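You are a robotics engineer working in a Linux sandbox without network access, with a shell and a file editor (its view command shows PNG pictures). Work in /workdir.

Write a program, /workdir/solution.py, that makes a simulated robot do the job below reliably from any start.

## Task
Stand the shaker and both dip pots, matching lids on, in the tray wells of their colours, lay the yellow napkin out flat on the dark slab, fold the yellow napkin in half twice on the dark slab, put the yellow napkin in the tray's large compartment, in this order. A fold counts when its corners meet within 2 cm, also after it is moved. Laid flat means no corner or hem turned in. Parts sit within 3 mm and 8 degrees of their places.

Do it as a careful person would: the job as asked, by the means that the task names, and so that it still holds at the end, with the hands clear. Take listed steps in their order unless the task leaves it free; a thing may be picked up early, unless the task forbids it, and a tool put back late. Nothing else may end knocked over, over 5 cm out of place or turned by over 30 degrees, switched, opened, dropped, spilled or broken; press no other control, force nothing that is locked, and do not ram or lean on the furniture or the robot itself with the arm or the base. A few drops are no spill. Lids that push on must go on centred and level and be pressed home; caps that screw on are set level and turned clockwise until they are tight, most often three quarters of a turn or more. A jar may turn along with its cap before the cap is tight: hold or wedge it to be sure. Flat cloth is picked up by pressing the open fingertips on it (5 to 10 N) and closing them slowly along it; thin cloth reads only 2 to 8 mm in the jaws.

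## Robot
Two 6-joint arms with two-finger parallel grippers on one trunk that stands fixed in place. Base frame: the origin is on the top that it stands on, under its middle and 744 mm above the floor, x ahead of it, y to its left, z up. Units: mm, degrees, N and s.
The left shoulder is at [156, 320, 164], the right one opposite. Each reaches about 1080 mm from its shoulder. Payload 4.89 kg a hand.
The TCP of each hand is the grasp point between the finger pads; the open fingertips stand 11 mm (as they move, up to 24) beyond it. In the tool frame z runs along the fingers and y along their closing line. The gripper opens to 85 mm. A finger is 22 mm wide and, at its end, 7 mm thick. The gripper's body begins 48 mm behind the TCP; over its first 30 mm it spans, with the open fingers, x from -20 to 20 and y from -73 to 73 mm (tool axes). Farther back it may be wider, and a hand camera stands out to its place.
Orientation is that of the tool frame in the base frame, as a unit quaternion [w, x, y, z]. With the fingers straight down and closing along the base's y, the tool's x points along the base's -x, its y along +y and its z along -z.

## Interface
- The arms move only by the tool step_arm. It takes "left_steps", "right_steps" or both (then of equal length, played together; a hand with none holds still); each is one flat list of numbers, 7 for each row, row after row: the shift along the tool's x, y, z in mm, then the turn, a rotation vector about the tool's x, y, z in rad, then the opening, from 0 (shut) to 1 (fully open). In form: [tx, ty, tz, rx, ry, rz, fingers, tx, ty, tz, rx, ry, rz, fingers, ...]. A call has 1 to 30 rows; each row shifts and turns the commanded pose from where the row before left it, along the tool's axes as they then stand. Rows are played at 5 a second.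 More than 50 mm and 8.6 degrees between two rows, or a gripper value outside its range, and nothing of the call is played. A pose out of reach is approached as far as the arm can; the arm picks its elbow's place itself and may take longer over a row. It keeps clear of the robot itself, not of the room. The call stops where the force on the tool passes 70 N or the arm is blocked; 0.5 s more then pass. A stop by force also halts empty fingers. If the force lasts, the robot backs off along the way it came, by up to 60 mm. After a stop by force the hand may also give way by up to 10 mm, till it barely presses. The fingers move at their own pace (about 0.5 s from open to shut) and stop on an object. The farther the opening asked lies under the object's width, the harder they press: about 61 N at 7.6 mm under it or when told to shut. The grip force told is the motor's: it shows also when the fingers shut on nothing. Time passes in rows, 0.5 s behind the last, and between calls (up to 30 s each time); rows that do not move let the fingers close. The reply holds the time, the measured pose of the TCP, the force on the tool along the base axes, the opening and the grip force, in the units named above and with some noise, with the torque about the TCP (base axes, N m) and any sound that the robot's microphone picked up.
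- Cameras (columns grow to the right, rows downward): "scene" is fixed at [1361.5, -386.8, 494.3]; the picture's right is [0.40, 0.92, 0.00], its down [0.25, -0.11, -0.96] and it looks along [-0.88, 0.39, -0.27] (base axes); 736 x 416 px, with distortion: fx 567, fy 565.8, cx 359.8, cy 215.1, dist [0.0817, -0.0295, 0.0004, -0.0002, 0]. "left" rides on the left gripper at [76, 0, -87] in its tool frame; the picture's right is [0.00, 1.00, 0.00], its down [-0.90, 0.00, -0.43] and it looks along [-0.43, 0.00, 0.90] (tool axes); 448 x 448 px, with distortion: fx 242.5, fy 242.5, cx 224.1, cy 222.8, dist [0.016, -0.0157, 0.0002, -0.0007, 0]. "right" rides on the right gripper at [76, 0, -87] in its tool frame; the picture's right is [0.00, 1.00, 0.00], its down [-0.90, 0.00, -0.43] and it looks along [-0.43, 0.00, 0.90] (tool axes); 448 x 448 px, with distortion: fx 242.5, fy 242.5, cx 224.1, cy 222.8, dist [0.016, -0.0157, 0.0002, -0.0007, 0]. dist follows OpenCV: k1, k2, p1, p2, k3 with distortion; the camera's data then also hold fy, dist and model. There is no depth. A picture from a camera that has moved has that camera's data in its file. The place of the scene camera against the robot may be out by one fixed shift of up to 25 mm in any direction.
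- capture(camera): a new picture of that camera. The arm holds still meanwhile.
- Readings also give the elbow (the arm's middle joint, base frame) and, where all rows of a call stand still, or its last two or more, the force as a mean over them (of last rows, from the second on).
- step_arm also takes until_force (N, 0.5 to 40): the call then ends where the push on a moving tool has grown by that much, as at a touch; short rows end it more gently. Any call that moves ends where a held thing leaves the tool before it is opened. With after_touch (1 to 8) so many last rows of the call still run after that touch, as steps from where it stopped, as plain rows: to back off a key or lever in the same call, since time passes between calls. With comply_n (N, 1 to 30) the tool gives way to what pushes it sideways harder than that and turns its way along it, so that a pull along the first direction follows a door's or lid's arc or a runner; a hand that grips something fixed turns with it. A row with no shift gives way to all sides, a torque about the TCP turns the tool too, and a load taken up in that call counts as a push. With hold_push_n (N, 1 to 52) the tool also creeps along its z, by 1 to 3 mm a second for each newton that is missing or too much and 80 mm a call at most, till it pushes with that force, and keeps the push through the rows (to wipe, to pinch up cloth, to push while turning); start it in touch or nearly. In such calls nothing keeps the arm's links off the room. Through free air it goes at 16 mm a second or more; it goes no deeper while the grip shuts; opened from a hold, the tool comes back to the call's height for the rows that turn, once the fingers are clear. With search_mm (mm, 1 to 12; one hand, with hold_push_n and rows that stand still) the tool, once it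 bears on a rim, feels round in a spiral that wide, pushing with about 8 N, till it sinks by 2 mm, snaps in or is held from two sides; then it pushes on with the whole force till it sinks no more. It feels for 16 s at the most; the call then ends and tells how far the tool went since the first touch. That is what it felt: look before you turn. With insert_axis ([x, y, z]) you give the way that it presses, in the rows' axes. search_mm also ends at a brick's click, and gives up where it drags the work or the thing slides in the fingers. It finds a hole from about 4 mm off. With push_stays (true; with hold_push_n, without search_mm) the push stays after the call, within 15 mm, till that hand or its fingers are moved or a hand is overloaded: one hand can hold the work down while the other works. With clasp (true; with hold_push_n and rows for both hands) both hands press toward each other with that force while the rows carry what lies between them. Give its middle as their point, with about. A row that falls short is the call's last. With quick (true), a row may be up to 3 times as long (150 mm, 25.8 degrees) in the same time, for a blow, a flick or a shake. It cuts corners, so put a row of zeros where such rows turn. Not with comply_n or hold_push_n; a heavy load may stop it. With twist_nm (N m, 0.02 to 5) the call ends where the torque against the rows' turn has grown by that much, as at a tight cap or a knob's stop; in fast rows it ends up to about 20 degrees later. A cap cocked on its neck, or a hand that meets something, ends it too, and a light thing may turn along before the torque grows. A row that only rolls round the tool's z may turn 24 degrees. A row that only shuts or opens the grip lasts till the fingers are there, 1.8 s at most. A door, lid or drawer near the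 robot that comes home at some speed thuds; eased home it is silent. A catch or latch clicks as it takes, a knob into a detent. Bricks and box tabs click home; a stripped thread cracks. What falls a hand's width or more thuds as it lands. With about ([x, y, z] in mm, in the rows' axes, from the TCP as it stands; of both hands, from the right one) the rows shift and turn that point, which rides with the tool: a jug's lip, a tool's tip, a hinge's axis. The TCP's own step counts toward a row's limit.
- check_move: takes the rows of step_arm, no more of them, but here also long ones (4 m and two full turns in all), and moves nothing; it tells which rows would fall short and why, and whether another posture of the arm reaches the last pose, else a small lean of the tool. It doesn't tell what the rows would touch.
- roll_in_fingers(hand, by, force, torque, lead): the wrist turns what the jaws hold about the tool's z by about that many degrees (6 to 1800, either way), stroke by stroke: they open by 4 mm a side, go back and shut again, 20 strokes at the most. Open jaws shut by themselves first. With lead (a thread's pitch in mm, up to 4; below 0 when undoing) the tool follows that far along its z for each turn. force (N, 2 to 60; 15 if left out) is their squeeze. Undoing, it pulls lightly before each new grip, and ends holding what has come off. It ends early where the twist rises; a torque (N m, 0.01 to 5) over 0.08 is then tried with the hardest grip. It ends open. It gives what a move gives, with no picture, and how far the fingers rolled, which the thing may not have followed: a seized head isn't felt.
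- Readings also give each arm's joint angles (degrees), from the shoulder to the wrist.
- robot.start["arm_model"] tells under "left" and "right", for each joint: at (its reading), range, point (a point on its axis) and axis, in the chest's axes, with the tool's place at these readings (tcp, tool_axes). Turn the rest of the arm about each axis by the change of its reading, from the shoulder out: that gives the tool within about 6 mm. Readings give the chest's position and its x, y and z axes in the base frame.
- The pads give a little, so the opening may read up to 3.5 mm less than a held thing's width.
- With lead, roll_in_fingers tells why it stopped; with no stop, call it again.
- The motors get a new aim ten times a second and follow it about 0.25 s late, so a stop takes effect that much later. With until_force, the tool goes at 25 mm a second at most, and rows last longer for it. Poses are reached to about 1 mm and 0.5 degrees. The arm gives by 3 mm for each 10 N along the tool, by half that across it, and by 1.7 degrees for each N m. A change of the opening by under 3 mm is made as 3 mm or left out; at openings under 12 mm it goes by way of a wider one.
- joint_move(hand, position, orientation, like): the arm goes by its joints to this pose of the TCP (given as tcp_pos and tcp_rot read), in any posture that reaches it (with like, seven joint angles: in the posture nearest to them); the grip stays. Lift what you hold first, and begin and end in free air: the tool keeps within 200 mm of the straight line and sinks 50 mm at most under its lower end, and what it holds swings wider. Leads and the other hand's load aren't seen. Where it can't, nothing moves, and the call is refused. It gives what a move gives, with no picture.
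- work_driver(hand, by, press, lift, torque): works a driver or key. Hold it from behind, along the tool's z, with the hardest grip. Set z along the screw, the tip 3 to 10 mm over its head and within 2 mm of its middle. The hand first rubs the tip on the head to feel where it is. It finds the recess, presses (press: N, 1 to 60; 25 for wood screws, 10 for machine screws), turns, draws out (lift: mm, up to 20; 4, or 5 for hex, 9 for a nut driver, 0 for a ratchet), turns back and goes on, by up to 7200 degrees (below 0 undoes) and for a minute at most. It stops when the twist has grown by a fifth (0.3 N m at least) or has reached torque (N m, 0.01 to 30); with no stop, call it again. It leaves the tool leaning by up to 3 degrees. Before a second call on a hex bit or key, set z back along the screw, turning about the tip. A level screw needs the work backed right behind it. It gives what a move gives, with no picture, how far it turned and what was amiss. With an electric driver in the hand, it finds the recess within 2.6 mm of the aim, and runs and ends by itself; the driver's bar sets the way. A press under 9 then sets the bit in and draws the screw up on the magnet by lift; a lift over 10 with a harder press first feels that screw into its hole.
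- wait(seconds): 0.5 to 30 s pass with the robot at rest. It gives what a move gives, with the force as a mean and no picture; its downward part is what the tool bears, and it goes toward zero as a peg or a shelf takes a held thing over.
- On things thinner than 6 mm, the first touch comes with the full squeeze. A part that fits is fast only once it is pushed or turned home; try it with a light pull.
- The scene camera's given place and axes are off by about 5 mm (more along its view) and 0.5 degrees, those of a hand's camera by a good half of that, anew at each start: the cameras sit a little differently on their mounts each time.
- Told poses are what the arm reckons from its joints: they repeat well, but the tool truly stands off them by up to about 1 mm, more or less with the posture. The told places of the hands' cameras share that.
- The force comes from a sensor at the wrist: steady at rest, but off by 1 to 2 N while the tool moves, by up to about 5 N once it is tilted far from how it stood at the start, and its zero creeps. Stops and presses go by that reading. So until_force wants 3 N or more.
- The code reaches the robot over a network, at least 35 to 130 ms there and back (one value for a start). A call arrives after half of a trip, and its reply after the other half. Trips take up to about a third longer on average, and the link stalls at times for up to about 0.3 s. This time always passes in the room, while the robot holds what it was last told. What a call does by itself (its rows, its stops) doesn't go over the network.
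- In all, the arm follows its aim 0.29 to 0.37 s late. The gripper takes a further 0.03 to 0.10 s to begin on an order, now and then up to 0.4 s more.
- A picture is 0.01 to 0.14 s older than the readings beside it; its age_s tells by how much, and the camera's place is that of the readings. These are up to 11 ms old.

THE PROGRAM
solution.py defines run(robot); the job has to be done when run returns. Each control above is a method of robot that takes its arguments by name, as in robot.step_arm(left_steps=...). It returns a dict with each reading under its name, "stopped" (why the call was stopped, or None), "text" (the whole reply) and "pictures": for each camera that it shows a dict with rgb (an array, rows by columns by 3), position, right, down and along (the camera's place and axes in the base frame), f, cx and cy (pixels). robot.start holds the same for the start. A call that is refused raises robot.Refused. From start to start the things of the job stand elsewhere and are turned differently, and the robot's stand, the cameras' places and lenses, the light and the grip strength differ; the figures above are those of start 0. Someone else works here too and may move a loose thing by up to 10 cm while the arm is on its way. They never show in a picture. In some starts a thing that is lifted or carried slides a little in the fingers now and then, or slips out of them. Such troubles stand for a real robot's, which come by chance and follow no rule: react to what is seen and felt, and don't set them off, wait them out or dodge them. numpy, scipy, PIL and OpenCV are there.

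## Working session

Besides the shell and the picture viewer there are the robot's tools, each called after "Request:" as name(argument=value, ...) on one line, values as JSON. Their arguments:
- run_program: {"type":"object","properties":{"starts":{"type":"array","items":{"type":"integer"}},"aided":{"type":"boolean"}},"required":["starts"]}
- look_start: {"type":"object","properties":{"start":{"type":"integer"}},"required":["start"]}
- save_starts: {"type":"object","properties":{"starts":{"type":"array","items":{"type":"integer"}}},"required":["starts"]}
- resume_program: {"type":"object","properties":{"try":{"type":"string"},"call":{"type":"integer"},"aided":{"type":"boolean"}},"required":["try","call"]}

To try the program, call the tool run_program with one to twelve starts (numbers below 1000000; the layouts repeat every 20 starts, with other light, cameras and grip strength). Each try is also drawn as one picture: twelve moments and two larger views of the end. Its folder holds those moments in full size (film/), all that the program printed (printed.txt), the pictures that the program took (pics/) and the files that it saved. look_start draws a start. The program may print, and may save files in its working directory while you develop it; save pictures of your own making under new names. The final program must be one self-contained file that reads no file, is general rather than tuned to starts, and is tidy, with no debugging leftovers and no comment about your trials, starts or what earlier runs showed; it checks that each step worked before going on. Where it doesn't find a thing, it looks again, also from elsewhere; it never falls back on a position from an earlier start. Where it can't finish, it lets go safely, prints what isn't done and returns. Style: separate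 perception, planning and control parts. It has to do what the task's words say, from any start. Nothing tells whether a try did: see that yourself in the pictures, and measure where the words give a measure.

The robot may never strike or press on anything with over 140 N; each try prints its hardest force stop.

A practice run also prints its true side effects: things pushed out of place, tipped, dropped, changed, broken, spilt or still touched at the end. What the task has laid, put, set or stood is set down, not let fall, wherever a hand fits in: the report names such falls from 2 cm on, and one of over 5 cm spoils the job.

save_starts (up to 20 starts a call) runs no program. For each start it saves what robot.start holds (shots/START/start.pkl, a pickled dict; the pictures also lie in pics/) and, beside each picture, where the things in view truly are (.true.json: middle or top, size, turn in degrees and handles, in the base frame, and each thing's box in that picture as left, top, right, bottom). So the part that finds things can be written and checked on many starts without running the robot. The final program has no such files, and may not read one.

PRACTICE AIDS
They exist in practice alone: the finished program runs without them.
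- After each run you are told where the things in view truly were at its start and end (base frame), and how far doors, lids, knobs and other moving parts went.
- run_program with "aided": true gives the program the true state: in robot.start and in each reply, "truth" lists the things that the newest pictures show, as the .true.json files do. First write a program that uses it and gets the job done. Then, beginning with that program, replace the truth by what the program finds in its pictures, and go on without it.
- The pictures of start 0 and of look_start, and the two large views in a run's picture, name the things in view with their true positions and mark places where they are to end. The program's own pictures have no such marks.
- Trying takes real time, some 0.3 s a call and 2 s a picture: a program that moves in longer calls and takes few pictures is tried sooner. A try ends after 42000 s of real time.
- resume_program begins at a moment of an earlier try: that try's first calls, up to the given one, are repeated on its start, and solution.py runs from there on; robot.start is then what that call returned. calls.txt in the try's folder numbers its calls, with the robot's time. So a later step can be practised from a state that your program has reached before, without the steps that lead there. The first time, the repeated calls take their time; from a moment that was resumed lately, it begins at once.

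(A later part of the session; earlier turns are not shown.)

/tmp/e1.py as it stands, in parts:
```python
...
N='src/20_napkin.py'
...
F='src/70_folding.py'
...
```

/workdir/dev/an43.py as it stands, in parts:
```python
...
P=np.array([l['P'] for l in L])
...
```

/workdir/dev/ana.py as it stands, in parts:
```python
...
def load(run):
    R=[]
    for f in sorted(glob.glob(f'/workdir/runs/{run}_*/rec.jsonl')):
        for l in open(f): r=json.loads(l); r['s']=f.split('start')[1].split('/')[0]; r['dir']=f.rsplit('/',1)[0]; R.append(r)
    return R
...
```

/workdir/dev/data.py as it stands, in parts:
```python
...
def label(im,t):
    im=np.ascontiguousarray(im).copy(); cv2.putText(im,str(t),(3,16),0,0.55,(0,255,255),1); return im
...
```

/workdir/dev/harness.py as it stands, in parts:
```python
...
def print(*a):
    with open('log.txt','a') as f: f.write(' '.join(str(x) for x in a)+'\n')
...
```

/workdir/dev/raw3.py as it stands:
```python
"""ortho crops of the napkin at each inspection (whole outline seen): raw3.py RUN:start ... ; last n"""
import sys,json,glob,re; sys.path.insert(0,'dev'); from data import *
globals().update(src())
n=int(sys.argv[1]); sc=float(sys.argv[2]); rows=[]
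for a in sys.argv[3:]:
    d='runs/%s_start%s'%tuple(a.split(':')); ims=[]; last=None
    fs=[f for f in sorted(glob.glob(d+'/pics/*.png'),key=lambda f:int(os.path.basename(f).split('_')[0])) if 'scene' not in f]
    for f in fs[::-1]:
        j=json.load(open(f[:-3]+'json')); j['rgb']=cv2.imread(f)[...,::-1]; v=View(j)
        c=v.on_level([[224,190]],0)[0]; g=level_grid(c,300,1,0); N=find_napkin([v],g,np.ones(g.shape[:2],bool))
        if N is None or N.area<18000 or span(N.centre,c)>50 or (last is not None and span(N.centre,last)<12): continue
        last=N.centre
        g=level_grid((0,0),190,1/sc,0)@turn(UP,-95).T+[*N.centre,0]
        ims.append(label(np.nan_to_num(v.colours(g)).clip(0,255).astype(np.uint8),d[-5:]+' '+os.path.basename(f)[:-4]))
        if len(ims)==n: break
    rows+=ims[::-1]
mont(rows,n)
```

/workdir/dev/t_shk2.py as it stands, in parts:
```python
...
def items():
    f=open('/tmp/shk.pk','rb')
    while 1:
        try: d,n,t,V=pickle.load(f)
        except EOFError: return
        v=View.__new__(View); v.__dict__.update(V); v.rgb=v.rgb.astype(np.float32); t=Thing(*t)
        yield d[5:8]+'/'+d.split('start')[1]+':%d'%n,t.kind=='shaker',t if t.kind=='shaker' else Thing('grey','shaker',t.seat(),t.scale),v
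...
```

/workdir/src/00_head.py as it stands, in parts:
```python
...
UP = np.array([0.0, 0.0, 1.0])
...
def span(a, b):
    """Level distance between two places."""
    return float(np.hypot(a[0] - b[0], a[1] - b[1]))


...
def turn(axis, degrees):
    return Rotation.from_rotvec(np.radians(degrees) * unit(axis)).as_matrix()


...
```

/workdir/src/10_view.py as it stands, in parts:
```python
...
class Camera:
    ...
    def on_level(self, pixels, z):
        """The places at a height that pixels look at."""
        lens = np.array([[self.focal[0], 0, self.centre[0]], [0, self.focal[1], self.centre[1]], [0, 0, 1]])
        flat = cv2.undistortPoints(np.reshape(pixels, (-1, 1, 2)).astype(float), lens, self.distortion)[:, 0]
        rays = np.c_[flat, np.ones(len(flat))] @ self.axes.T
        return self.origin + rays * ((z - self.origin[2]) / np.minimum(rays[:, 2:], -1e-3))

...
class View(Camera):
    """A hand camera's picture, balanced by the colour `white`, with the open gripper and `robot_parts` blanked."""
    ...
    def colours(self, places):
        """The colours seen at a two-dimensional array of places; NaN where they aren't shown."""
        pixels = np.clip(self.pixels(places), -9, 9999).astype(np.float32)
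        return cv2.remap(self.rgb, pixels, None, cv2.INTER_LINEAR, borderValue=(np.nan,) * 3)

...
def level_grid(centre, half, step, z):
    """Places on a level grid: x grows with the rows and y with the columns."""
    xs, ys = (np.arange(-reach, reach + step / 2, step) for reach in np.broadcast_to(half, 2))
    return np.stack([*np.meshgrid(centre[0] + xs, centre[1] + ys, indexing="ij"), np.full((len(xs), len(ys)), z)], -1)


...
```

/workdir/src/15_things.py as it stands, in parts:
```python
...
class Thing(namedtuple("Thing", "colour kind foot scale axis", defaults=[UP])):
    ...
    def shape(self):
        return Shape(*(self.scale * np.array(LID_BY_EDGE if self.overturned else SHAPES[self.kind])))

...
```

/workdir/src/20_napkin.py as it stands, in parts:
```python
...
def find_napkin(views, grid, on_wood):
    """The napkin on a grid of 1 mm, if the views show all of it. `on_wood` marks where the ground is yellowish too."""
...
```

View /tmp/m.png

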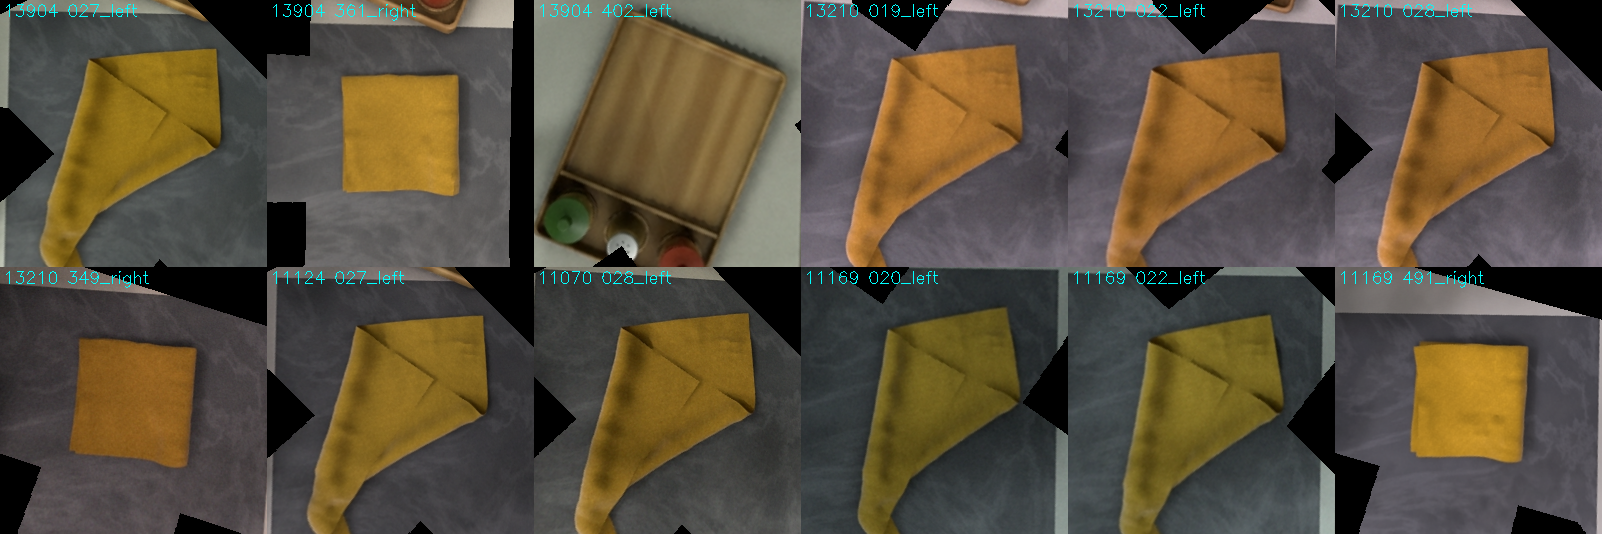

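```bash
cd /workdir && python3 - <<'E'
s=open('dev/raw3.py').read()
s=s.replace("g=level_grid(c,300,1,0); N=find_napkin([v],g,np.ones(g.shape[:2],bool))","g=level_grid(c,400,1,0); N=find_napkin([v],g,np.zeros(g.shape[:2],bool))")
s=s.replace(" or span(N.centre,c)>50","").replace("N.area<18000","not 18000<N.area<(70000 if len(ims)<3 else 120000)")
s=s.replace("    rows+=ims[::-1]","""    j=json.load(open(fs[-1][:-3]+'json')); j['rgb']=cv2.imread(fs[-1])[...,::-1]; v=View(j); g=level_grid(v.on_level([[224,190]],0)[0],400,1,0); N=find_napkin([v],g,np.ones(g.shape[:2],bool)); g=level_grid((0,0),190,1/sc,0)@turn(UP,-95).T+[*N.centre,0]
    rows+=ims[::-1]+[label(np.nan_to_num(v.colours(g)).clip(0,255).astype(np.uint8),'end')]""")
open('dev/raw3.py','w').write(s)
E
python3 dev/raw3.py 5 0.7 051:13904 051:13210 049:11124 049:11198 049:11070
```

```text
(no output)
```

View /tmp/m.png

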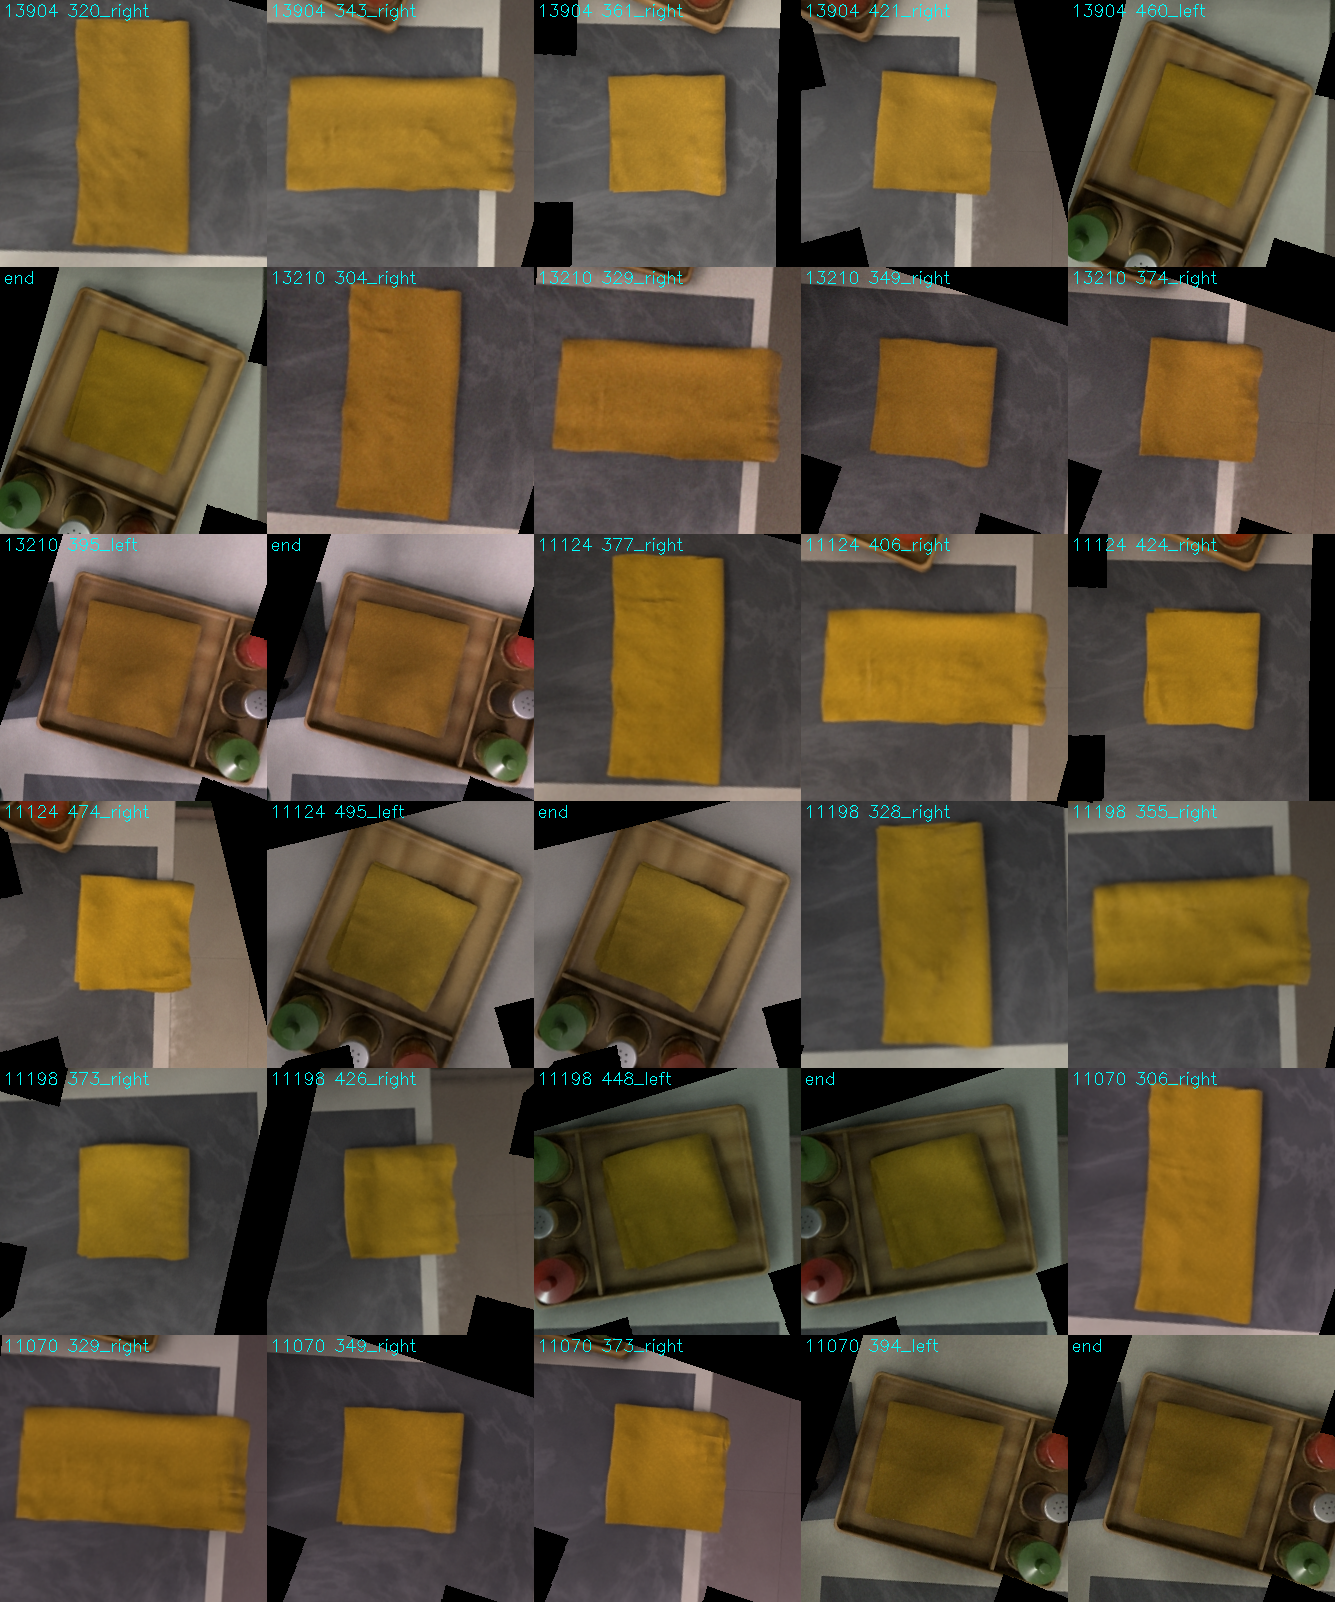

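```bash
cd /workdir && cmp <(cat src/*.py) solution.py && echo same; cat dev/an43.py; cat dev/e52.py; ls -d runs/04[3-8]_* | sed 's/runs.//; s/_start/:/' | tr '\n' ' '; tail -25 runs/051_start13904/calls.txt | cut -c1-160
```

```text
same
"""pair offsets in the napkin's frame (u: fold 2's way, v: fold 1's way) by stage"""
import sys,glob,json
exec(''.join(open(f).read() for f in sorted(glob.glob('/workdir/src/*.py'))))
np.set_printoptions(linewidth=220,suppress=True,precision=1)
def frame(r,C,chir):
    n=Napkin(np.array(r['outline'])); d=C.mean(0)[:2]-n.centre; u=heading(n.box(bearing(d)-45*chir)[1]); return np.array([[*u,0],[*(chir*left_of(u)),0],[0,0,1]]).T
L=[]
for run in [a for a in sys.argv[1:] if a[0]!='-']:
  for d in sorted(glob.glob('/workdir/runs/%s_*'%run)):
    try: R=[json.loads(l) for l in open(d+'/rec.jsonl')]
    except: continue
    T=[r['tag'] for r in R]
    for i in range(len(R)-4):
        if T[i:i+5]!=['f1','a','f2','b','in'] or len(R[i+2]['holds'])<2: continue
        f1,a,f2,b,st=R[i:i+5]; mv=lambda r:np.linalg.norm(np.array(r['C1'])-r['C0'],axis=1)>150
        m1,m2=mv(f1),mv(f2)
        try: o=[np.flatnonzero((m1==p)&(m2==q))[0] for p,q in((0,0),(1,0),(1,1),(0,1))]
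        except: continue
        C=[np.array(r['C1'])[o] for r in(f1,a,f2,b,st)]
        if np.linalg.norm(C[2]-np.roll(C[2],1,0),axis=1).max()>35: continue
        chir=np.sign((C[2].mean(0)[:2]-np.mean(f2['outline'],0))@left_of(-heading(f2['slab'][1])))
        Ms=[frame(r,c,chir) for r,c in zip((f2,b,st),C[2:])]; v=-heading(f1['box'][1]); M0=np.array([[*(-chir*left_of(v)),0],[*v,0],[0,0,1]]).T
        X=[c@M for c,M in zip(C,[M0,Ms[0],*Ms])]
        P=np.array([[x[1]-x[0],(x[2]-x[3])*[(-1,1)[k>1],1,1],x[2]-x[1],x[3]-x[0]] for k,x in enumerate(X)]); P[:2,2:,0]=0
        L.append(dict(name=d[-4:],P=P,R=R[i:i+5],X=X,M=Ms[0],chir=chir))
P=np.array([l['P'] for l in L])
if __name__=='__main__':
  print(len(P))
  for k,s in enumerate(('f1','a','f2','b','in')): print('%-3s'%s,' | '.join(n+' '+' '.join('%5.1f±%.1f'%(m,q) for m,q in zip(P[:,k,j].mean(0),P[:,k,j].std(0))) for j,n in enumerate(('low','up','inner','outer'))))
  for k,s in ((3,'b-f2'),(4,'in-f2')): D=P[:,k]-P[:,2]; print(s,' | '.join(n+' '+' '.join('%5.1f±%.1f'%(m,q) for m,q in zip(D[:,j].mean(0),D[:,j].std(0))) for j,n in enumerate(('low','up','inner','outer'))))
  if '-v' in sys.argv:
    for l in L: print(l['name'],'L%d'%l['R'][2]['leans'][1],' | '.join(' '.join('%d,%d'%tuple(p[:2]) for p in l['P'][k]) for k in(1,2,3,4)))
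Turnover.HEIGHT=20; Turnover.AWAY=(36,3)
Turnover.low=property(lambda s:s.HEIGHT-.2*max(s.leans[1],0))
Turnover.over_end=lambda s,ahead,up,opening=0.,lean=0.:Move.over_end(s,ahead+.25*s.leans[1]-5.5-.7*(s.low-13+.12*abs(s.leans[1]))*np.tan(np.radians(45-s.leans[1]/2)),up,opening,lean)
Turnover.patting=lambda s:[Move.over_end(s,10,up,14,min(s.leans[1],0)) for up in (35,5,25)]
_stowing=ClothPlanner.stowing
class FakeSite:
    def __init__(s,site):
        s.site=site; sl=site.slab; s.tray=namedtuple('T','compartment')(Square(sl.centre+sl.axes()@[100,0,0],sl.yaw,95))
    def __getattr__(s,n): return getattr(s.site,n)
def stowing(s,sheet):
    site=s.site; s.site=FakeSite(site)
    try: return _stowing(s,sheet)
    finally: s.site=site
ClothPlanner.stowing=stowing
class D52(LabDraping):
    def secure(s,hands):
        Draping.secure(s,hands)
        if isinstance(s.move,Stow): s.snap('h')
    def scoop(s,m): r=Draping.scoop(s,m); s.rec['pinches'].append(s.state()); return r
    def slide(s,m): return Draping.slide(s,m)
    def follow(s,st,step,**k):
        if isinstance(s.move,Turnover) and step==6: s.snap('p')
        LabDraping.follow(s,st,step,**k)
class F52(LabFolding):
    stows=0; total=0; folds=0; since=0
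    def note(s,m):
        LabFolding.note(s,m); s.stows+=isinstance(m,Stow); s.total+=isinstance(m,Stow); s.folds+=isinstance(m,Turnover)
    def after(s,was,st,nap):
        s.since=0 if st else s.since+1
        if s.since>14 or s.r.last['time']>2750 or MOCK and s.n>22: raise Stop
        if s.stows>=2 or st<3:
            if s.stows: s.stage=0; s.creases=[]
            s.stows=0
            if not s.stage and s.r.last['time']>2450: raise Stop
        s.var['H']=Turnover.HEIGHT=(18,23,28)[(s.folds+startno())%3]
        s.var['stow']=ClothPlanner.CORNER_INSET,ClothPlanner.ROLL=((30,0),(30,20),(30,40))[(s.total+startno()//3)%3]
def main(robot):
    eyes=prepare(robot,True); F=F52(eyes,D52); F.MOVES=80
    try: print('left',F.run())
    except Stop: pass
043:3120 043:3142 043:3165 043:3187 043:3214 043:3235 043:3256 043:3279 043:3284 043:3308 043:3338 043:3341 044:3363 044:3388 044:3419 044:3430 044:3453 044:3462 044:3485 044:3508 044:3529 044:3541 044:3576 044:3592 045:10000 045:10021 045:10042 045:10063 045:10084 045:10105 045:10126 045:10147 045:10168 045:10189 045:10210 045:10231 046:5040 046:5074 046:5118 046:5131 046:5324 046:5368 046:5410 046:5542 046:5635 046:5656 046:5738 046:5853 047:6000 047:6025 047:6056 047:6075 047:6092 047:6110 047:6131 047:6159 047:6167 047:6189 047:6214 047:6222 048:6260 048:6285 048:6321 048:6376 048:6427 048:6475 048:6480 048:6542 048:6599 048:6636 048:6653 048:6686 385 835.6 s step_arm
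386 837.4 s step_arm
387 838.9 s step_arm
388 841.1 s step_arm
389 841.3 s capture
390 843.8 s step_arm
391 844.0 s capture
392 847.4 s step_arm
393 847.5 s capture
394 849.9 s step_arm
395 850.1 s capture
396 852.5 s step_arm
397 852.6 s capture
398 855.2 s step_arm
399 855.4 s capture
400 860.6 s step_arm
401 860.8 s capture
402 862.5 s step_arm
403 862.6 s capture
404 864.5 s step_arm
405 864.6 s capture
406 866.7 s step_arm
407 866.8 s capture
408 868.9 s step_arm
409 869.0 s capture
```

```bash
cd /workdir && cat dev/w.py; head -c 1500 runs/048_*/solution.py >/dev/null; d=$(ls -d runs/048_* | head -1); python3 - "$d" <<'E'
import sys,json
for l in open(sys.argv[1]+'/rec.jsonl'):
    r=json.loads(l); print(r['tag'],end=' ')
print(list(r))
E
```

```text
import json
MOCK='MOCK' in os.environ
def record(**k):
    with open('rec.jsonl','a') as f: f.write(json.dumps(k,default=lambda a:np.round(a,1).tolist())+'\n')
def corners(robot):
    if MOCK: return np.array(robot.truth['dark slab']['top'])+[[160,-160,0],[160,160,0],[-160,160,0],[-160,-160,0.]]
    return np.array(robot.truth['yellow napkin']['own_corners'],float)
class Stop(Exception): pass
class LabDraping(Draping):
    def run(s,d,done):
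        s.move=d; s.rec.update(kind=type(d).__name__,grasp=d.grasp._asdict(),lay=d.lay._asdict(),leans=d.leans,holds=d.holds,pinches=[],W=[]); r=Draping.run(s,d,done); s.rec['held']=r; return r
    def state(s): a=s.arms; return [(h[0],a.opening[h],a.width(h),a.squeeze(h)) for h in s.move.holds]
    def snap(s,name):
        a=s.arms
        for c in list(s.move.holds)[:1+(name=='r')]: a.picture(c); print('tag',a.robot.npic,'w%s%s'%(name,TAG(s.rec)))
        s.rec['C'+name]=corners(a.robot); s.rec['P'+name]=[a.pose(h).pos+23.7*a.pose(h).rot[:,2] for h in s.move.holds]; s.rec['F'+name]=[a.force(h) for h in s.move.holds]
    def pinch(s,g,hands,press): Draping.pinch(s,g,hands,press); s.rec['pinches'].append(s.state())
    def scoop(s,m): r=Draping.scoop(s,m); s.rec['pinches'].append(s.state()); s.snap('r'); return r
    def follow(s,st,step,**k): Draping.follow(s,st,step,**k); s.rec['W'].append(s.state())
    def carry(s,m):
        r=Draping.carry(s,m)
        if r and m.grasp.lean: s.snap('d')
        return r
    def slide(s,m): r=Draping.slide(s,m); s.snap('d'); return r
def TAG(rec): return 'sh' if rec.get('kind')=='Flatten' else 'st' if rec.get('kind')=='Trail' else 's' if rec.get('kind')=='Spread' else ('sl','sm','a','b')[rec['stage']] if rec.get('kind')=='Slide' else ('s','f1','f2','in')[rec['stage']]
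class LabFolding(Folding):
    LOOKS=11
    def __init__(s,eyes,D=LabDraping):
        Folding.__init__(s,eyes); s.r=eyes.arms.robot; s.draping=D(eyes.arms); s.draping.rec={'stage':0}; s.var={}; s.n=0
    def inspect(s):
        rec=s.draping.rec; tag=TAG(rec); was=s.stage
        if MOCK and s.n: s.eyes.see_napkin=lambda *a:s.fake(tag); s.eyes.check_tray=lambda:0
        nap=Folding.inspect(s); s.n+=1; note(s.r,tag,nap); t=s.r.truth['yellow napkin']
        record(**dict(rec,tag=tag,C1=corners(s.r),Q=nap.corners(),box=nap.box(s.site.slab.yaw),area=nap.area,open=t['lies_open'],top=t['top_z']-s.site.level,pic=s.r.npic,t=s.r.last['time'],var=s.var,side=s.side,slab=s.site.slab,brink=s.site.brink,comp=s.site.tray.compartment,creases=s.creases,outline=nap.outline[::2]),judged=s.stage)
        s.after(was,s.stage,nap); s.draping.rec={'stage':s.stage,'C0':corners(s.r)}; return nap
    def fake(s,tag):
        l,w={'s':(160,140),'sh':(160,160),'sl':(160,140),'sm':(160,160),'f1':(80,160),'a':(160,80),'st':(100,120)}.get(tag,(80,80)); P=np.array([[l,-w],[l,w],[-l,w],[-l,-w],[l,-w]])@turn(UP,s.site.slab.yaw)[:2,:2].T+s.place[:2]
        return Napkin(np.vstack([np.linspace(a,b,int(span(a,b)),endpoint=False) for a,b in zip(P,P[1:])]))
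    def after(s,was,st,nap):
        if s.n>s.LOOKS: raise Stop
        if st==s.var.get('reset') and not hasattr(s,'did'): s.did=1; s.stage=0
def prepare(robot,rigid=False):
    if MOCK:
        T=robot.truth; sl=T['dark slab']; S=np.array(sl['top'],float); site=Site(); site.level=S[2]; site.slab=Square(S,sl['yaw']+90,210); n=site.slab.axes()[:,1]; site.wall=(n,n@S+636); site.brink=233.
        tr=T['bamboo tasting tray']; sc=tr['size'][1]/322; A=turn(UP,tr['yaw']); site.tray=tray_from_wells(*[at_height(tr['centre'],S[2])+A@[k*74.5,114.4,0]*sc for k in(-1,1)],-90); site.bare=99.*~site.on_tray(site.grid()); return Eyes(Arms(robot,Planner(site)))
    eyes=start_eyes(robot)
    if rigid: print('left',Setting(eyes).run()); report_rigid(robot)
    else: eyes.THINGS=(); eyes.take_stock()
    return eyes
s s sl sh sm f1 a f2 b in ['stage', 'C0', 'kind', 'grasp', 'lay', 'leans', 'holds', 'pinches', 'W', 'Cr', 'Pr', 'Fr', 'Ch', 'Ph', 'Fh', 'Cd', 'Pd', 'Fd', 'held', 'tag', 'C1', 'Q', 'box', 'area', 'open', 'top', 'pic', 't', 'var', 'side', 'slab', 'brink', 'comp', 'creases', 'outline', 'judged']
```

```bash
cd /workdir && python3 dev/an43.py 047 048; cat > dev/an47.py <<'E'
import sys; sys.path.insert(0,'dev')
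from an43 import *
for l in sorted(L,key=lambda l:int(l['name'])%20):
    st=l['R'][4]; g=st['grasp']; D=l['P'][4]-l['P'][3]
    print(l['name'],'L%2d'%(int(l['name'])%20),'ch%+d'%l['chir'],st['kind'][:5],'gl%d roll%d'%(g['lean'],g['roll']),st['leans'],[(h[0],v[1:]) for h,v in st['holds'].items()],'| b',' '.join('%d,%d'%tuple(p[:2]) for p in l['P'][3]),'| d',' '.join('%d,%d'%tuple(p[:2]) for p in D),'| max %.0f'%np.linalg.norm(l['P'][4],axis=1).max())
E
python3 dev/an47.py 047 048
```

```text
21
f1  low  -1.0±2.7  -0.9±5.3   7.5±3.3 | up  -2.9±3.8   0.1±5.6   2.1±2.2 | inner   0.0±0.0   1.4±5.1  -4.7±4.4 | outer   0.0±0.0   0.4±4.0   0.7±1.5
a   low  -1.0±2.6  -0.9±5.3   7.2±3.4 | up  -0.1±3.6  -0.0±4.6   6.5±5.0 | inner   0.0±0.0   2.8±7.4 -12.0±5.4 | outer   0.0±0.0   2.0±9.6 -11.4±3.9
f2  low   0.5±3.3  -0.4±5.4   2.3±2.2 | up   3.3±2.7  -1.5±3.2  -2.0±2.7 | inner  -0.6±6.3   1.5±4.4   1.4±1.4 | outer  -3.3±5.1   2.6±4.5   5.8±2.9
b   low   0.5±3.4   1.3±4.6   5.4±4.3 | up   5.2±3.5  -2.6±3.6  -2.0±3.6 | inner  -0.4±6.1   1.8±4.7   1.3±1.5 | outer  -5.1±5.7   5.7±3.8   8.8±4.8
in  low  -0.6±2.5  -1.2±4.1   3.8±2.8 | up   5.8±3.5  -1.3±3.0  -2.7±2.8 | inner  -1.3±6.6  -0.5±4.8   1.4±1.6 | outer  -7.6±6.8  -0.3±4.6   7.9±2.6
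b-f2 low   0.1±0.5   1.7±2.6   3.1±4.0 | up   1.9±2.4  -1.0±1.6   0.0±1.7 | inner   0.2±1.4   0.3±0.6  -0.1±2.0 | outer  -1.7±2.4   3.1±3.3   3.0±4.1
in-f2 low  -1.1±2.6  -0.8±2.4   1.5±2.5 | up   2.5±2.1   0.3±1.8  -0.7±1.6 | inner  -0.7±1.7  -1.9±1.6   0.0±0.9 | outer  -4.3±3.7  -3.0±3.5   2.1±3.6
6260 L 0 ch+1 Stow gl55 roll30 [0, 20] [('l', [90, -15])] | b 4,-8 3,0 -12,13 -11,5 | d -4,0 1,0 0,-4 -5,-4 | max 20
6321 L 1 ch-1 Stow gl55 roll-30 [20, 20] [('l', [90, 30])] | b 6,0 7,-5 -1,-1 -2,4 | d -4,-1 -1,1 -1,-2 -5,-5 | max 12
6222 L 2 ch-1 Stow gl55 roll-30 [20, 20] [('l', [90, 30])] | b -2,0 1,-1 0,1 -4,1 | d 0,0 2,2 -2,-3 -5,-5 | max 13
6542 L 2 ch+1 Stow gl55 roll30 [0, 20] [('l', [90, -15])] | b -4,-2 4,-3 1,0 -7,0 | d -1,0 2,1 0,-3 -4,-5 | max 18
6025 L 5 ch-1 Stow gl55 roll-20 [0, 0] [('l', [90, 30])] | b -1,7 6,-4 -2,1 -11,12 | d 2,-4 0,0 0,-4 2,-8 | max 15
6285 L 5 ch-1 Stow gl55 roll-20 [0, 20] [('r', [-90, 30])] | b 1,7 7,-6 2,-2 -3,11 | d -2,-3 0,1 0,0 -1,-4 | max 10
6686 L 6 ch-1 Stow gl55 roll-30 [0, 20] [('l', [90, 15])] | b 3,-1 12,-10 0,-2 -7,7 | d 1,-2 -1,3 0,-2 2,-8 | max 13
6167 L 7 ch+1 Stow gl55 roll0 [20, 20] [('l', [90, 15])] | b 3,-1 4,1 -4,0 -5,-2 | d -3,-4 3,2 1,0 -5,-5 | max 16
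6427 L 7 ch+1 Stow gl55 roll30 [20, 20] [('l', [90, 0])] | b 9,-6 4,-3 -10,9 -5,6 | d -6,-1 1,0 -1,-1 -9,-3 | max 16
6189 L 9 ch-1 Stow gl55 roll-30 [20, 20] [('l', [90, 30])] | b 0,5 5,-2 0,0 -6,8 | d 0,-2 0,2 -1,0 0,-4 | max 11
6110 L10 ch+1 Stow gl55 roll30 [0, 20] [('l', [90, 15])] | b 4,-4 9,-1 -4,10 -9,7 | d -3,-2 3,-1 -3,-1 -10,-2 | max 21
6131 L11 ch+1 Stow gl55 roll20 [0, 20] [('l', [90, -15])] | b -1,3 4,1 3,2 -2,4 | d 0,0 0,1 0,-2 0,-3 | max 5
6092 L12 ch-1 Stow gl55 roll-30 [0, 20] [('l', [90, -15])] | b -3,7 2,-3 -3,0 -10,10 | d -1,-4 -1,0 -1,-2 -1,-6 | max 15
6653 L13 ch+1 Stow gl55 roll30 [20, 20] [('l', [90, 0])] | b 0,5 2,0 4,-1 0,4 | d 0,-2 -2,0 -4,-1 -1,-5 | max 8
6214 L14 ch-1 Stow gl55 roll-30 [0, 0] [('l', [-90, -15])] | b 0,0 2,-7 -4,0 -6,7 | d -3,-1 2,2 1,-2 -5,-6 | max 13
6075 L15 ch-1 Stow gl55 roll-30 [0, 0] [('l', [-90, 0])] | b -1,-2 4,-5 -3,-1 -10,1 | d 0,-3 0,3 -1,-2 -2,-9 | max 21
6475 L15 ch+1 Stow gl55 roll0 [0, 20] [('l', [-90, 30])] | b -1,3 14,-8 13,-7 -2,4 | d -1,-3 0,6 3,-4 1,-14 | max 20
6376 L16 ch+1 Stow gl55 roll10 [0, 20] [('r', [90, -15])] | b -3,8 4,1 6,3 -1,10 | d 4,-8 -3,1 0,-1 7,-12 | max 6
6636 L16 ch+1 Stow gl55 roll30 [20, 20] [('l', [90, 15])] | b 1,4 -2,1 12,0 15,3 | d 0,-1 4,0 0,0 -6,-1 | max 12
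6159 L19 ch+1 Stow gl55 roll20 [0, 20] [('l', [-90, 15])] | b 0,0 4,2 -1,3 -7,0 | d 1,-1 0,0 -3,-1 -1,-3 | max 12
6599 L19 ch+1 Stow gl55 roll20 [0, 20] [('l', [-90, 15])] | b 0,0 1,0 -3,7 -4,7 | d 0,-1 0,0 -1,-5 -1,-5 | max 9
```

```bash
cd /workdir && python3 dev/an45.py 043 044 046 047 048 2>&1 | cut -c1-260; cat > dev/an48.py <<'E'
import sys; sys.path.insert(0,'dev')
from an43 import *
for l in sorted(L,key=lambda l:l['R'][2]['leans'][1]):
    f2=l['R'][2]; a=l['R'][1]; M=l['M']; X=l['X']; sl=f2['slab']
    print(l['name'],'L%2d'%(int(l['name'])%20),'ch%+d'%l['chir'],'lean',f2['leans'][1],f2['grasp']['lean'],[(h[0],*v) for h,v in f2['holds'].items()],'u f2 %d %d fin %d %d'%(*l['P'][2,2:,0],*l['P'][4,2:,0]),'base moved',(X[2]-X[1])[:2,0],'side %.0f box %.0f'%(f2['side'],a['box'][2]))
E
python3 dev/an48.py 047 048
```

```text
54
  u        sd 5.0 max 12.1  [ 1.1 -1.1 -4.2  0.1]
           sd 4.3 max 10.3  [ 3.9  0.5 -2.2  2.2] pu2 2.33±0.63 short 0.97±0.39 tilt 0.18±0.08
  v        sd 3.9 max 9.8  [0.5 2.4 2.6 1.6]
           sd 3.1 max 9.5  [-0.5  1.1  1.7  0.2] nd -0.59±0.14 lendiff 0.34±0.11 skew 0.56±0.19
  u fin    sd 5.4 max 12.6  [ 0.9 -3.8 -7.  -2.2]
           sd 4.8 max 13.7  [ 3.3 -1.1 -3.9  1.1] pv -1.15±0.59 bow 0.62±0.25 W 0.61±0.30
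  v fin    sd 4.7 max 12.6  [-0.3 -0.9 -0.1 -0.7]
           sd 4.3 max 11.9  [-0.4 -0.9  0.2 -0.9] inset 2.82±1.06 lean -0.08±0.04 bow -0.31±0.22
  usplit   sd 5.9 max 13.4  [4.1 7.6 7.1 5.7]
           sd 4.9 max 14.2  [4.8 9.  6.8 5.5] bow -0.66±0.25 tilt 0.25±0.10 F 1.67±0.73
  vsplit   sd 7.0 max 24.0  [-1.9  0.2 -0.  -0.2]
           sd 6.5 max 21.3  [-2.9 -0.7 -1.3 -2.5] wd 0.52±0.24 bow -0.44±0.33 short 0.42±0.33
{'skew': ((0.3), (2.3)), 'lendiff': ((2.0), (8.9)), 'short': ((5.6), (3.0)), 'tilt': ((0.0), (7.1)), 'lean': ((-0.5), (16.2)), 'nd': ((-0.5), (6.8)), 'fd': ((2.5), (4.1)), 'wd': ((-0.6), (3.9)), 'pu': ((-3.3), (1.8)), 'pu2': ((-3.2), (1.8)), 'pv': ((0.5), (1.2
  2 2 u    sd 6.2 max 15.1  [ 3.6  2.1 -1.3  1.2] skew -0.55±0.40 short -0.26±0.32 lendiff -0.05±0.11 lean -0.11±0.06
  2 2 v    sd 4.5 max 11.5  [-1.9  2.   0.3  0.5] skew 0.78±0.29 short 0.63±0.23 lendiff 0.11±0.08 lean 0.03±0.04
  2 3 u    sd 5.0 max 11.9  [-0.2 -4.4 -5.2 -0.1] skew 0.05±0.33 short -0.63±0.26 lendiff -0.11±0.09 lean -0.02±0.05
  2 3 v    sd 5.5 max 15.9  [3.  2.8 4.3 1.5] skew 0.53±0.36 short -0.41±0.28 lendiff -0.23±0.09 lean -0.04±0.05
  4 2 u    sd 6.2 max 15.4  [ 3.6  0.2 -2.5  0.3] skew -0.44±0.41 short -0.15±0.32 lendiff -0.10±0.11 lean -0.09±0.06
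  4 2 v    sd 4.6 max 12.1  [-2.5 -0.6 -1.1 -1.8] skew 0.56±0.30 short 0.66±0.24 lendiff 0.13±0.08 lean 0.00±0.04
  4 3 u    sd 6.1 max 13.1  [ -0.7  -7.7 -10.4  -4.9] skew 0.50±0.40 short -0.27±0.31 lendiff -0.10±0.10 lean 0.01±0.06
  4 3 v    sd 6.6 max 16.9  [ 1.3 -0.9  0.6 -0.8] skew 0.23±0.43 short -0.27±0.34 lendiff -0.14±0.11 lean -0.08±0.06
6131 L11 ch+1 lean -10 -55 [('r', 1, 90, 30), ('l', -1, 90, -15)] u f2 2 0 fin 3 -3 base moved [-1.  2.] side 324 box 325
6260 L 0 ch+1 lean -10 -55 [('r', 1, -90, -15), ('l', -1, 90, -15)] u f2 -12 -11 fin -12 -17 base moved [0.  2.6] side 320 box 321
6376 L16 ch+1 lean -10 -55 [('r', 1, -90, -15), ('l', -1, 90, -15)] u f2 6 -1 fin 5 5 base moved [0. 0.] side 326 box 321
6542 L 2 ch+1 lean -10 -55 [('r', 1, 90, 30), ('l', -1, 90, -15)] u f2 1 -4 fin 1 -11 base moved [0. 0.] side 324 box 319
6636 L16 ch+1 lean -10 -55 [('r', 1, -90, -15), ('l', -1, -90, 30)] u f2 9 9 fin 11 9 base moved [-2. -0.] side 321 box 321
6075 L15 ch-1 lean 0 -55 [('r', 1, -90, -15), ('l', -1, -90, 30)] u f2 -4 -10 fin -5 -12 base moved [ 0.  -0.1] side 320 box 323
6110 L10 ch+1 lean 0 -55 [('r', 1, 90, 30), ('l', -1, 90, -15)] u f2 -4 -9 fin -8 -19 base moved [1.8 6.1] side 319 box 314
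6475 L15 ch+1 lean 0 -55 [('r', 1, -90, -15), ('l', -1, 90, -15)] u f2 16 2 fin 16 -1 base moved [1. 3.] side 320 box 320
6653 L13 ch+1 lean 0 -55 [('r', 1, 90, 30), ('l', -1, 90, -15)] u f2 4 5 fin 0 0 base moved [-1. -0.] side 322 box 325
6025 L 5 ch-1 lean 10 -55 [('r', 1, -90, -15), ('l', -1, 90, -15)] u f2 -3 -7 fin -3 -8 base moved [1.2 2.3] side 322 box 325
6092 L12 ch-1 lean 10 -55 [('r', 1, 90, 30), ('l', -1, 90, -15)] u f2 -3 -9 fin -5 -12 base moved [0. 0.] side 323 box 321
6285 L 5 ch-1 lean 10 -55 [('r', 1, -90, -15), ('l', -1, -90, 30)] u f2 4 0 fin 3 -4 base moved [1.  2.1] side 323 box 325
6599 L19 ch+1 lean 10 -55 [('r', 1, -90, -15), ('l', -1, 90, -15)] u f2 -3 -4 fin -5 -6 base moved [3.  4.1] side 325 box 325
6159 L19 ch+1 lean 25 -55 [('r', 1, 90, 30), ('l', -1, 90, 0)] u f2 -1 -5 fin -4 -9 base moved [1. 0.] side 325 box 320
6167 L 7 ch+1 lean 25 -55 [('r', 1, -90, -15), ('l', -1, 90, -15)] u f2 -2 -3 fin -2 -11 base moved [0. 0.] side 325 box 317
6214 L14 ch-1 lean 25 -55 [('r', 1, -90, -15), ('l', -1, 90, -15)] u f2 -4 -5 fin -2 -11 base moved [3.  3.2] side 322 box 326
6222 L 2 ch-1 lean 25 -55 [('r', 1, -90, -15), ('l', -1, 90, -15)] u f2 0 -4 fin -3 -10 base moved [0.  0.3] side 326 box 324
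6427 L 7 ch+1 lean 25 -55 [('r', 1, -90, -15), ('l', -1, 90, -15)] u f2 -9 -4 fin -11 -14 base moved [3.1 5.1] side 320 box 319
6686 L 6 ch-1 lean 25 -55 [('r', 1, -90, -15), ('l', -1, 90, -15)] u f2 -3 -2 fin 0 -4 base moved [-1.   1.2] side 318 box 325
6189 L 9 ch-1 lean 40 -55 [('r', 1, -90, -15), ('l', -1, 90, -15)] u f2 0 -3 fin 0 -5 base moved [2.1 3.1] side 322 box 323
6321 L 1 ch-1 lean 40 -55 [('r', 1, -90, -15), ('l', -1, 90, -15)] u f2 -2 0 fin -2 -7 base moved [-0.9  8.1] side 319 box 323
```

```bash
cd /workdir && cat > dev/an49.py <<'E'
"""failure share under shifts of the two folds, from the scatter of all recorded folds"""
import sys,subprocess,re as _re; sys.path.insert(0,'dev')
from an43 import *
g=np.array([int(l['name']) for l in L]); ok=(abs(P[:,4]-P[:,2]).max((1,2))<30)&(g>=5000); F=P[ok,4]; g=g[ok]
U={}
for run in ('049','051'):
    rows=[]
    for line in subprocess.run(['python3','dev/an44.py',run,'dev/c%s.txt'%run],capture_output=True,text=True).stdout.splitlines()[:-1]:
        p=np.array([list(map(float,t.split(','))) for t in _re.findall(r'-?\d+,-?\d+,-?\d+',line)])
        if p[1,1]-p[0,1]>p[1,0]-p[0,0] and line[:5]!='11169': p=p[:,[1,0,2]]
        rows.append(p)
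    U[run]=np.array(rows); print(run,U[run].mean(0).tolist().__repr__()[:0],U[run].mean(0).ravel(),U[run].std(0).ravel())
G=[F[g<6000],F[(g>=6000)&(g<6240)],F[g>=6240],U['049'],U['051']]
for x in G: print(len(x),x.mean(0).ravel())
Rz=np.concatenate([(x-x.mean(0))*np.sqrt(len(x)/(len(x)-1)) for x in G]).reshape(-1,12); print('sd',Rz.std(0))
old=np.concatenate(G[1:4]).copy(); old[:,2:,0]+=3.5; mean=np.concatenate([old,G[4]]).mean(0); print('mean now',mean.ravel())
S=np.random.default_rng(0).multivariate_normal(np.zeros(12),np.cov(Rz.T),200000).reshape(-1,4,3)
def fail(d=0,u=0,v=0,z=0):
    X=S+mean; X[:,0,0]+=d; X[:,1,0]-=d; X[:,2,0]+=u-2*d; X[:,3,0]+=u; X[:,2:,1]+=v; X[:,3,2]-=z
    return '%.1f/%.1f'%(100*(np.linalg.norm(X,axis=2).max(1)>20).mean(),100*(np.linalg.norm(X[...,:2],axis=2).max(1)>20).mean())
for d in (0,2,3,4): print('d',d,[fail(d,u,v) for u in (0,2,4) for v in (0,2)])
E
python3 dev/an49.py 046 047 048
```

```text
049  [ -2.9   1.4   1.8   7.8  -2.1  -3.7   0.6  -2.2   1.8 -10.2   1.4   7.2] [2.7 4.3 1.8 4.4 3.1 2.6 7.  6.1 2.2 5.  4.  3.1]
051  [-3.2  0.5  1.8  6.5 -2.6 -4.3  5.6 -5.2  0.9 -4.2 -2.2  7.1] [2.4 2.4 2.2 4.3 3.1 3.1 6.1 4.7 2.7 7.  3.8 2.6]
15 [-2.   0.2  2.8  5.6  0.4 -4.7 -0.  -0.8  2.4 -7.6 -1.   9.9]
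10 [ -1.4  -0.9   3.9   5.7  -0.9  -2.8  -3.4  -0.1   1.6 -10.5  -0.1   8.3]
11 [ 0.1 -1.4  3.7  5.8 -1.6 -2.5  0.6 -0.8  1.3 -5.  -0.5  7.5]
12 [ -2.9   1.4   1.8   7.8  -2.1  -3.7   0.6  -2.2   1.8 -10.2   1.4   7.2]
12 [-3.2  0.5  1.8  6.5 -2.6 -4.3  5.6 -5.2  0.9 -4.2 -2.2  7.1]
sd [4.  4.7 2.5 5.1 4.1 3.8 6.7 5.4 3.  6.3 5.7 4. ]
mean now [-1.9 -0.   2.8  6.5 -1.8 -3.4  3.6 -2.2  1.4 -4.9 -0.4  7.5]
d 0 ['8.6/4.5', '8.2/4.4', '8.2/5.2', '7.5/4.7', '9.6/7.1', '8.5/6.3']
d 2 ['6.8/2.9', '6.7/3.1', '5.4/2.6', '5.1/2.5', '5.3/3.0', '4.7/2.7']
d 3 ['6.6/2.8', '6.7/3.2', '4.9/2.1', '4.7/2.2', '4.3/2.1', '3.9/2.0']
d 4 ['7.0/3.2', '7.2/3.7', '4.8/2.0', '4.8/2.3', '3.9/1.7', '3.7/1.7']
```

```bash
cd /workdir && cat dev/td.sh dev/t_drape.py dev/ed.py; nproc
```

```text
cd /workdir/dev; (python3 t_drape.py 'range(10)' > /tmp/a 2>&1 & python3 t_drape.py 'range(10,20)' > /tmp/b 2>&1; wait); cat /tmp/a /tmp/b | sed 's/@0//g; s/Tu180/Tu/'
from t_plan import *
def fin(site):
    site.brink=233.
    for k in N.values(): site.things[k]=in_place(site.tray,k)
def f(d,site):
    if not d: return '-'
    return '%d%s%s'%(round(wrap(d.lay.yaw-site.slab.yaw)),{30:'~~',40:'~'}.get(abs(d.grasp.lean),''),''.join('' if not h.tilt and len(d.holds)>1 else k[0]+str(abs(h.tilt)//15) for k,h in d.holds.items()))+('R%d'%abs(d.grasp.roll) if isinstance(d,Stow) else '')+('' if d.grasp.lean>=0 or not isinstance(d,Stow) else 'F')+('' if d.leans==d.LEANS[0] else '^%d'%d.LEANS.index(d.leans))
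H=lambda y:at_height(heading(y),0)
def rect(c,yaw,d,w):
    C=[c[:2]+turn(UP,yaw)[:2,:2]@[a*d/2,b*w/2] for a,b in((1,-1),(1,1),(-1,1),(-1,-1),(1,-1))]
    return Napkin(np.vstack([np.linspace(p,q,int(span(p,q)),endpoint=False) for p,q in zip(C,C[1:])]))
class E: pass
def kite(T):
    import json
    r=json.loads(open('/workdir/runs/033_start1200/rec.jsonl').readline()); O=np.array(r['outline']); O=np.stack([O,(O+np.roll(O,-1,0))/2],1).reshape(-1,2); A=np.array(r['C1'])[:,:2]; B=np.array(T['yellow napkin']['own_corners'])[:,:2]
    return Napkin((O-A[1])@turn(UP,bearing(B[3]-B[1])-bearing(A[3]-A[1]))[:2,:2].T+B[1])
if __name__=='__main__':
  for s in eval(sys.argv[1]):
    site,st,T=true_site(s); fin(site); e=E(); e.arms=None; e.site=site; e.planner=Planner(site); F=Folding(e); sl=site.slab; t0=time.time(); o=[]
    nap=kite(T)
    for i in range(11):
        t1=time.time(); m=first(F.moves(nap)); o+=[type(m).__name__[:2]+(f(m,site).replace('-180','180') if not isinstance(m,Slide) else '')+('' if not m or isinstance(m,(Stow,Turnover)) else '@%d'%round((m.lay.centre-sl.centre)@sl.axes()[:,1]))+('(%ds)'%(time.time()-t1) if time.time()-t1>8 else '')]
        if not m or isinstance(m,Stow): break
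        F.note(m); F.stage+=type(m) not in(Slide,Spread)
        if isinstance(m,Slide) and not F.stage and not m.grasp.half: nap=Napkin(nap.outline+m.lay.centre[:2]-nap.centre); continue
        nap=rect(m.lay.centre,sl.yaw+90*(F.stage==2 and isinstance(m,Turnover)),(320,320,320,165)[F.stage],(320,320,165,165)[F.stage])
    print(s,*o,'%.0fs'%(time.time()-t0),flush=True)
def sub(f,a,b,n=1):
    f='/workdir/'+f; s=open(f).read(); assert a in s,(f,a); open(f,'w').write(s.replace(a,b,n))
def cut(f,a,b,new):
    f='/workdir/'+f; s=open(f).read(); i=s.index(a); j=s.index(b,i) if b else len(s); open(f,'w').write(s[:i]+new+s[j:])
2
```

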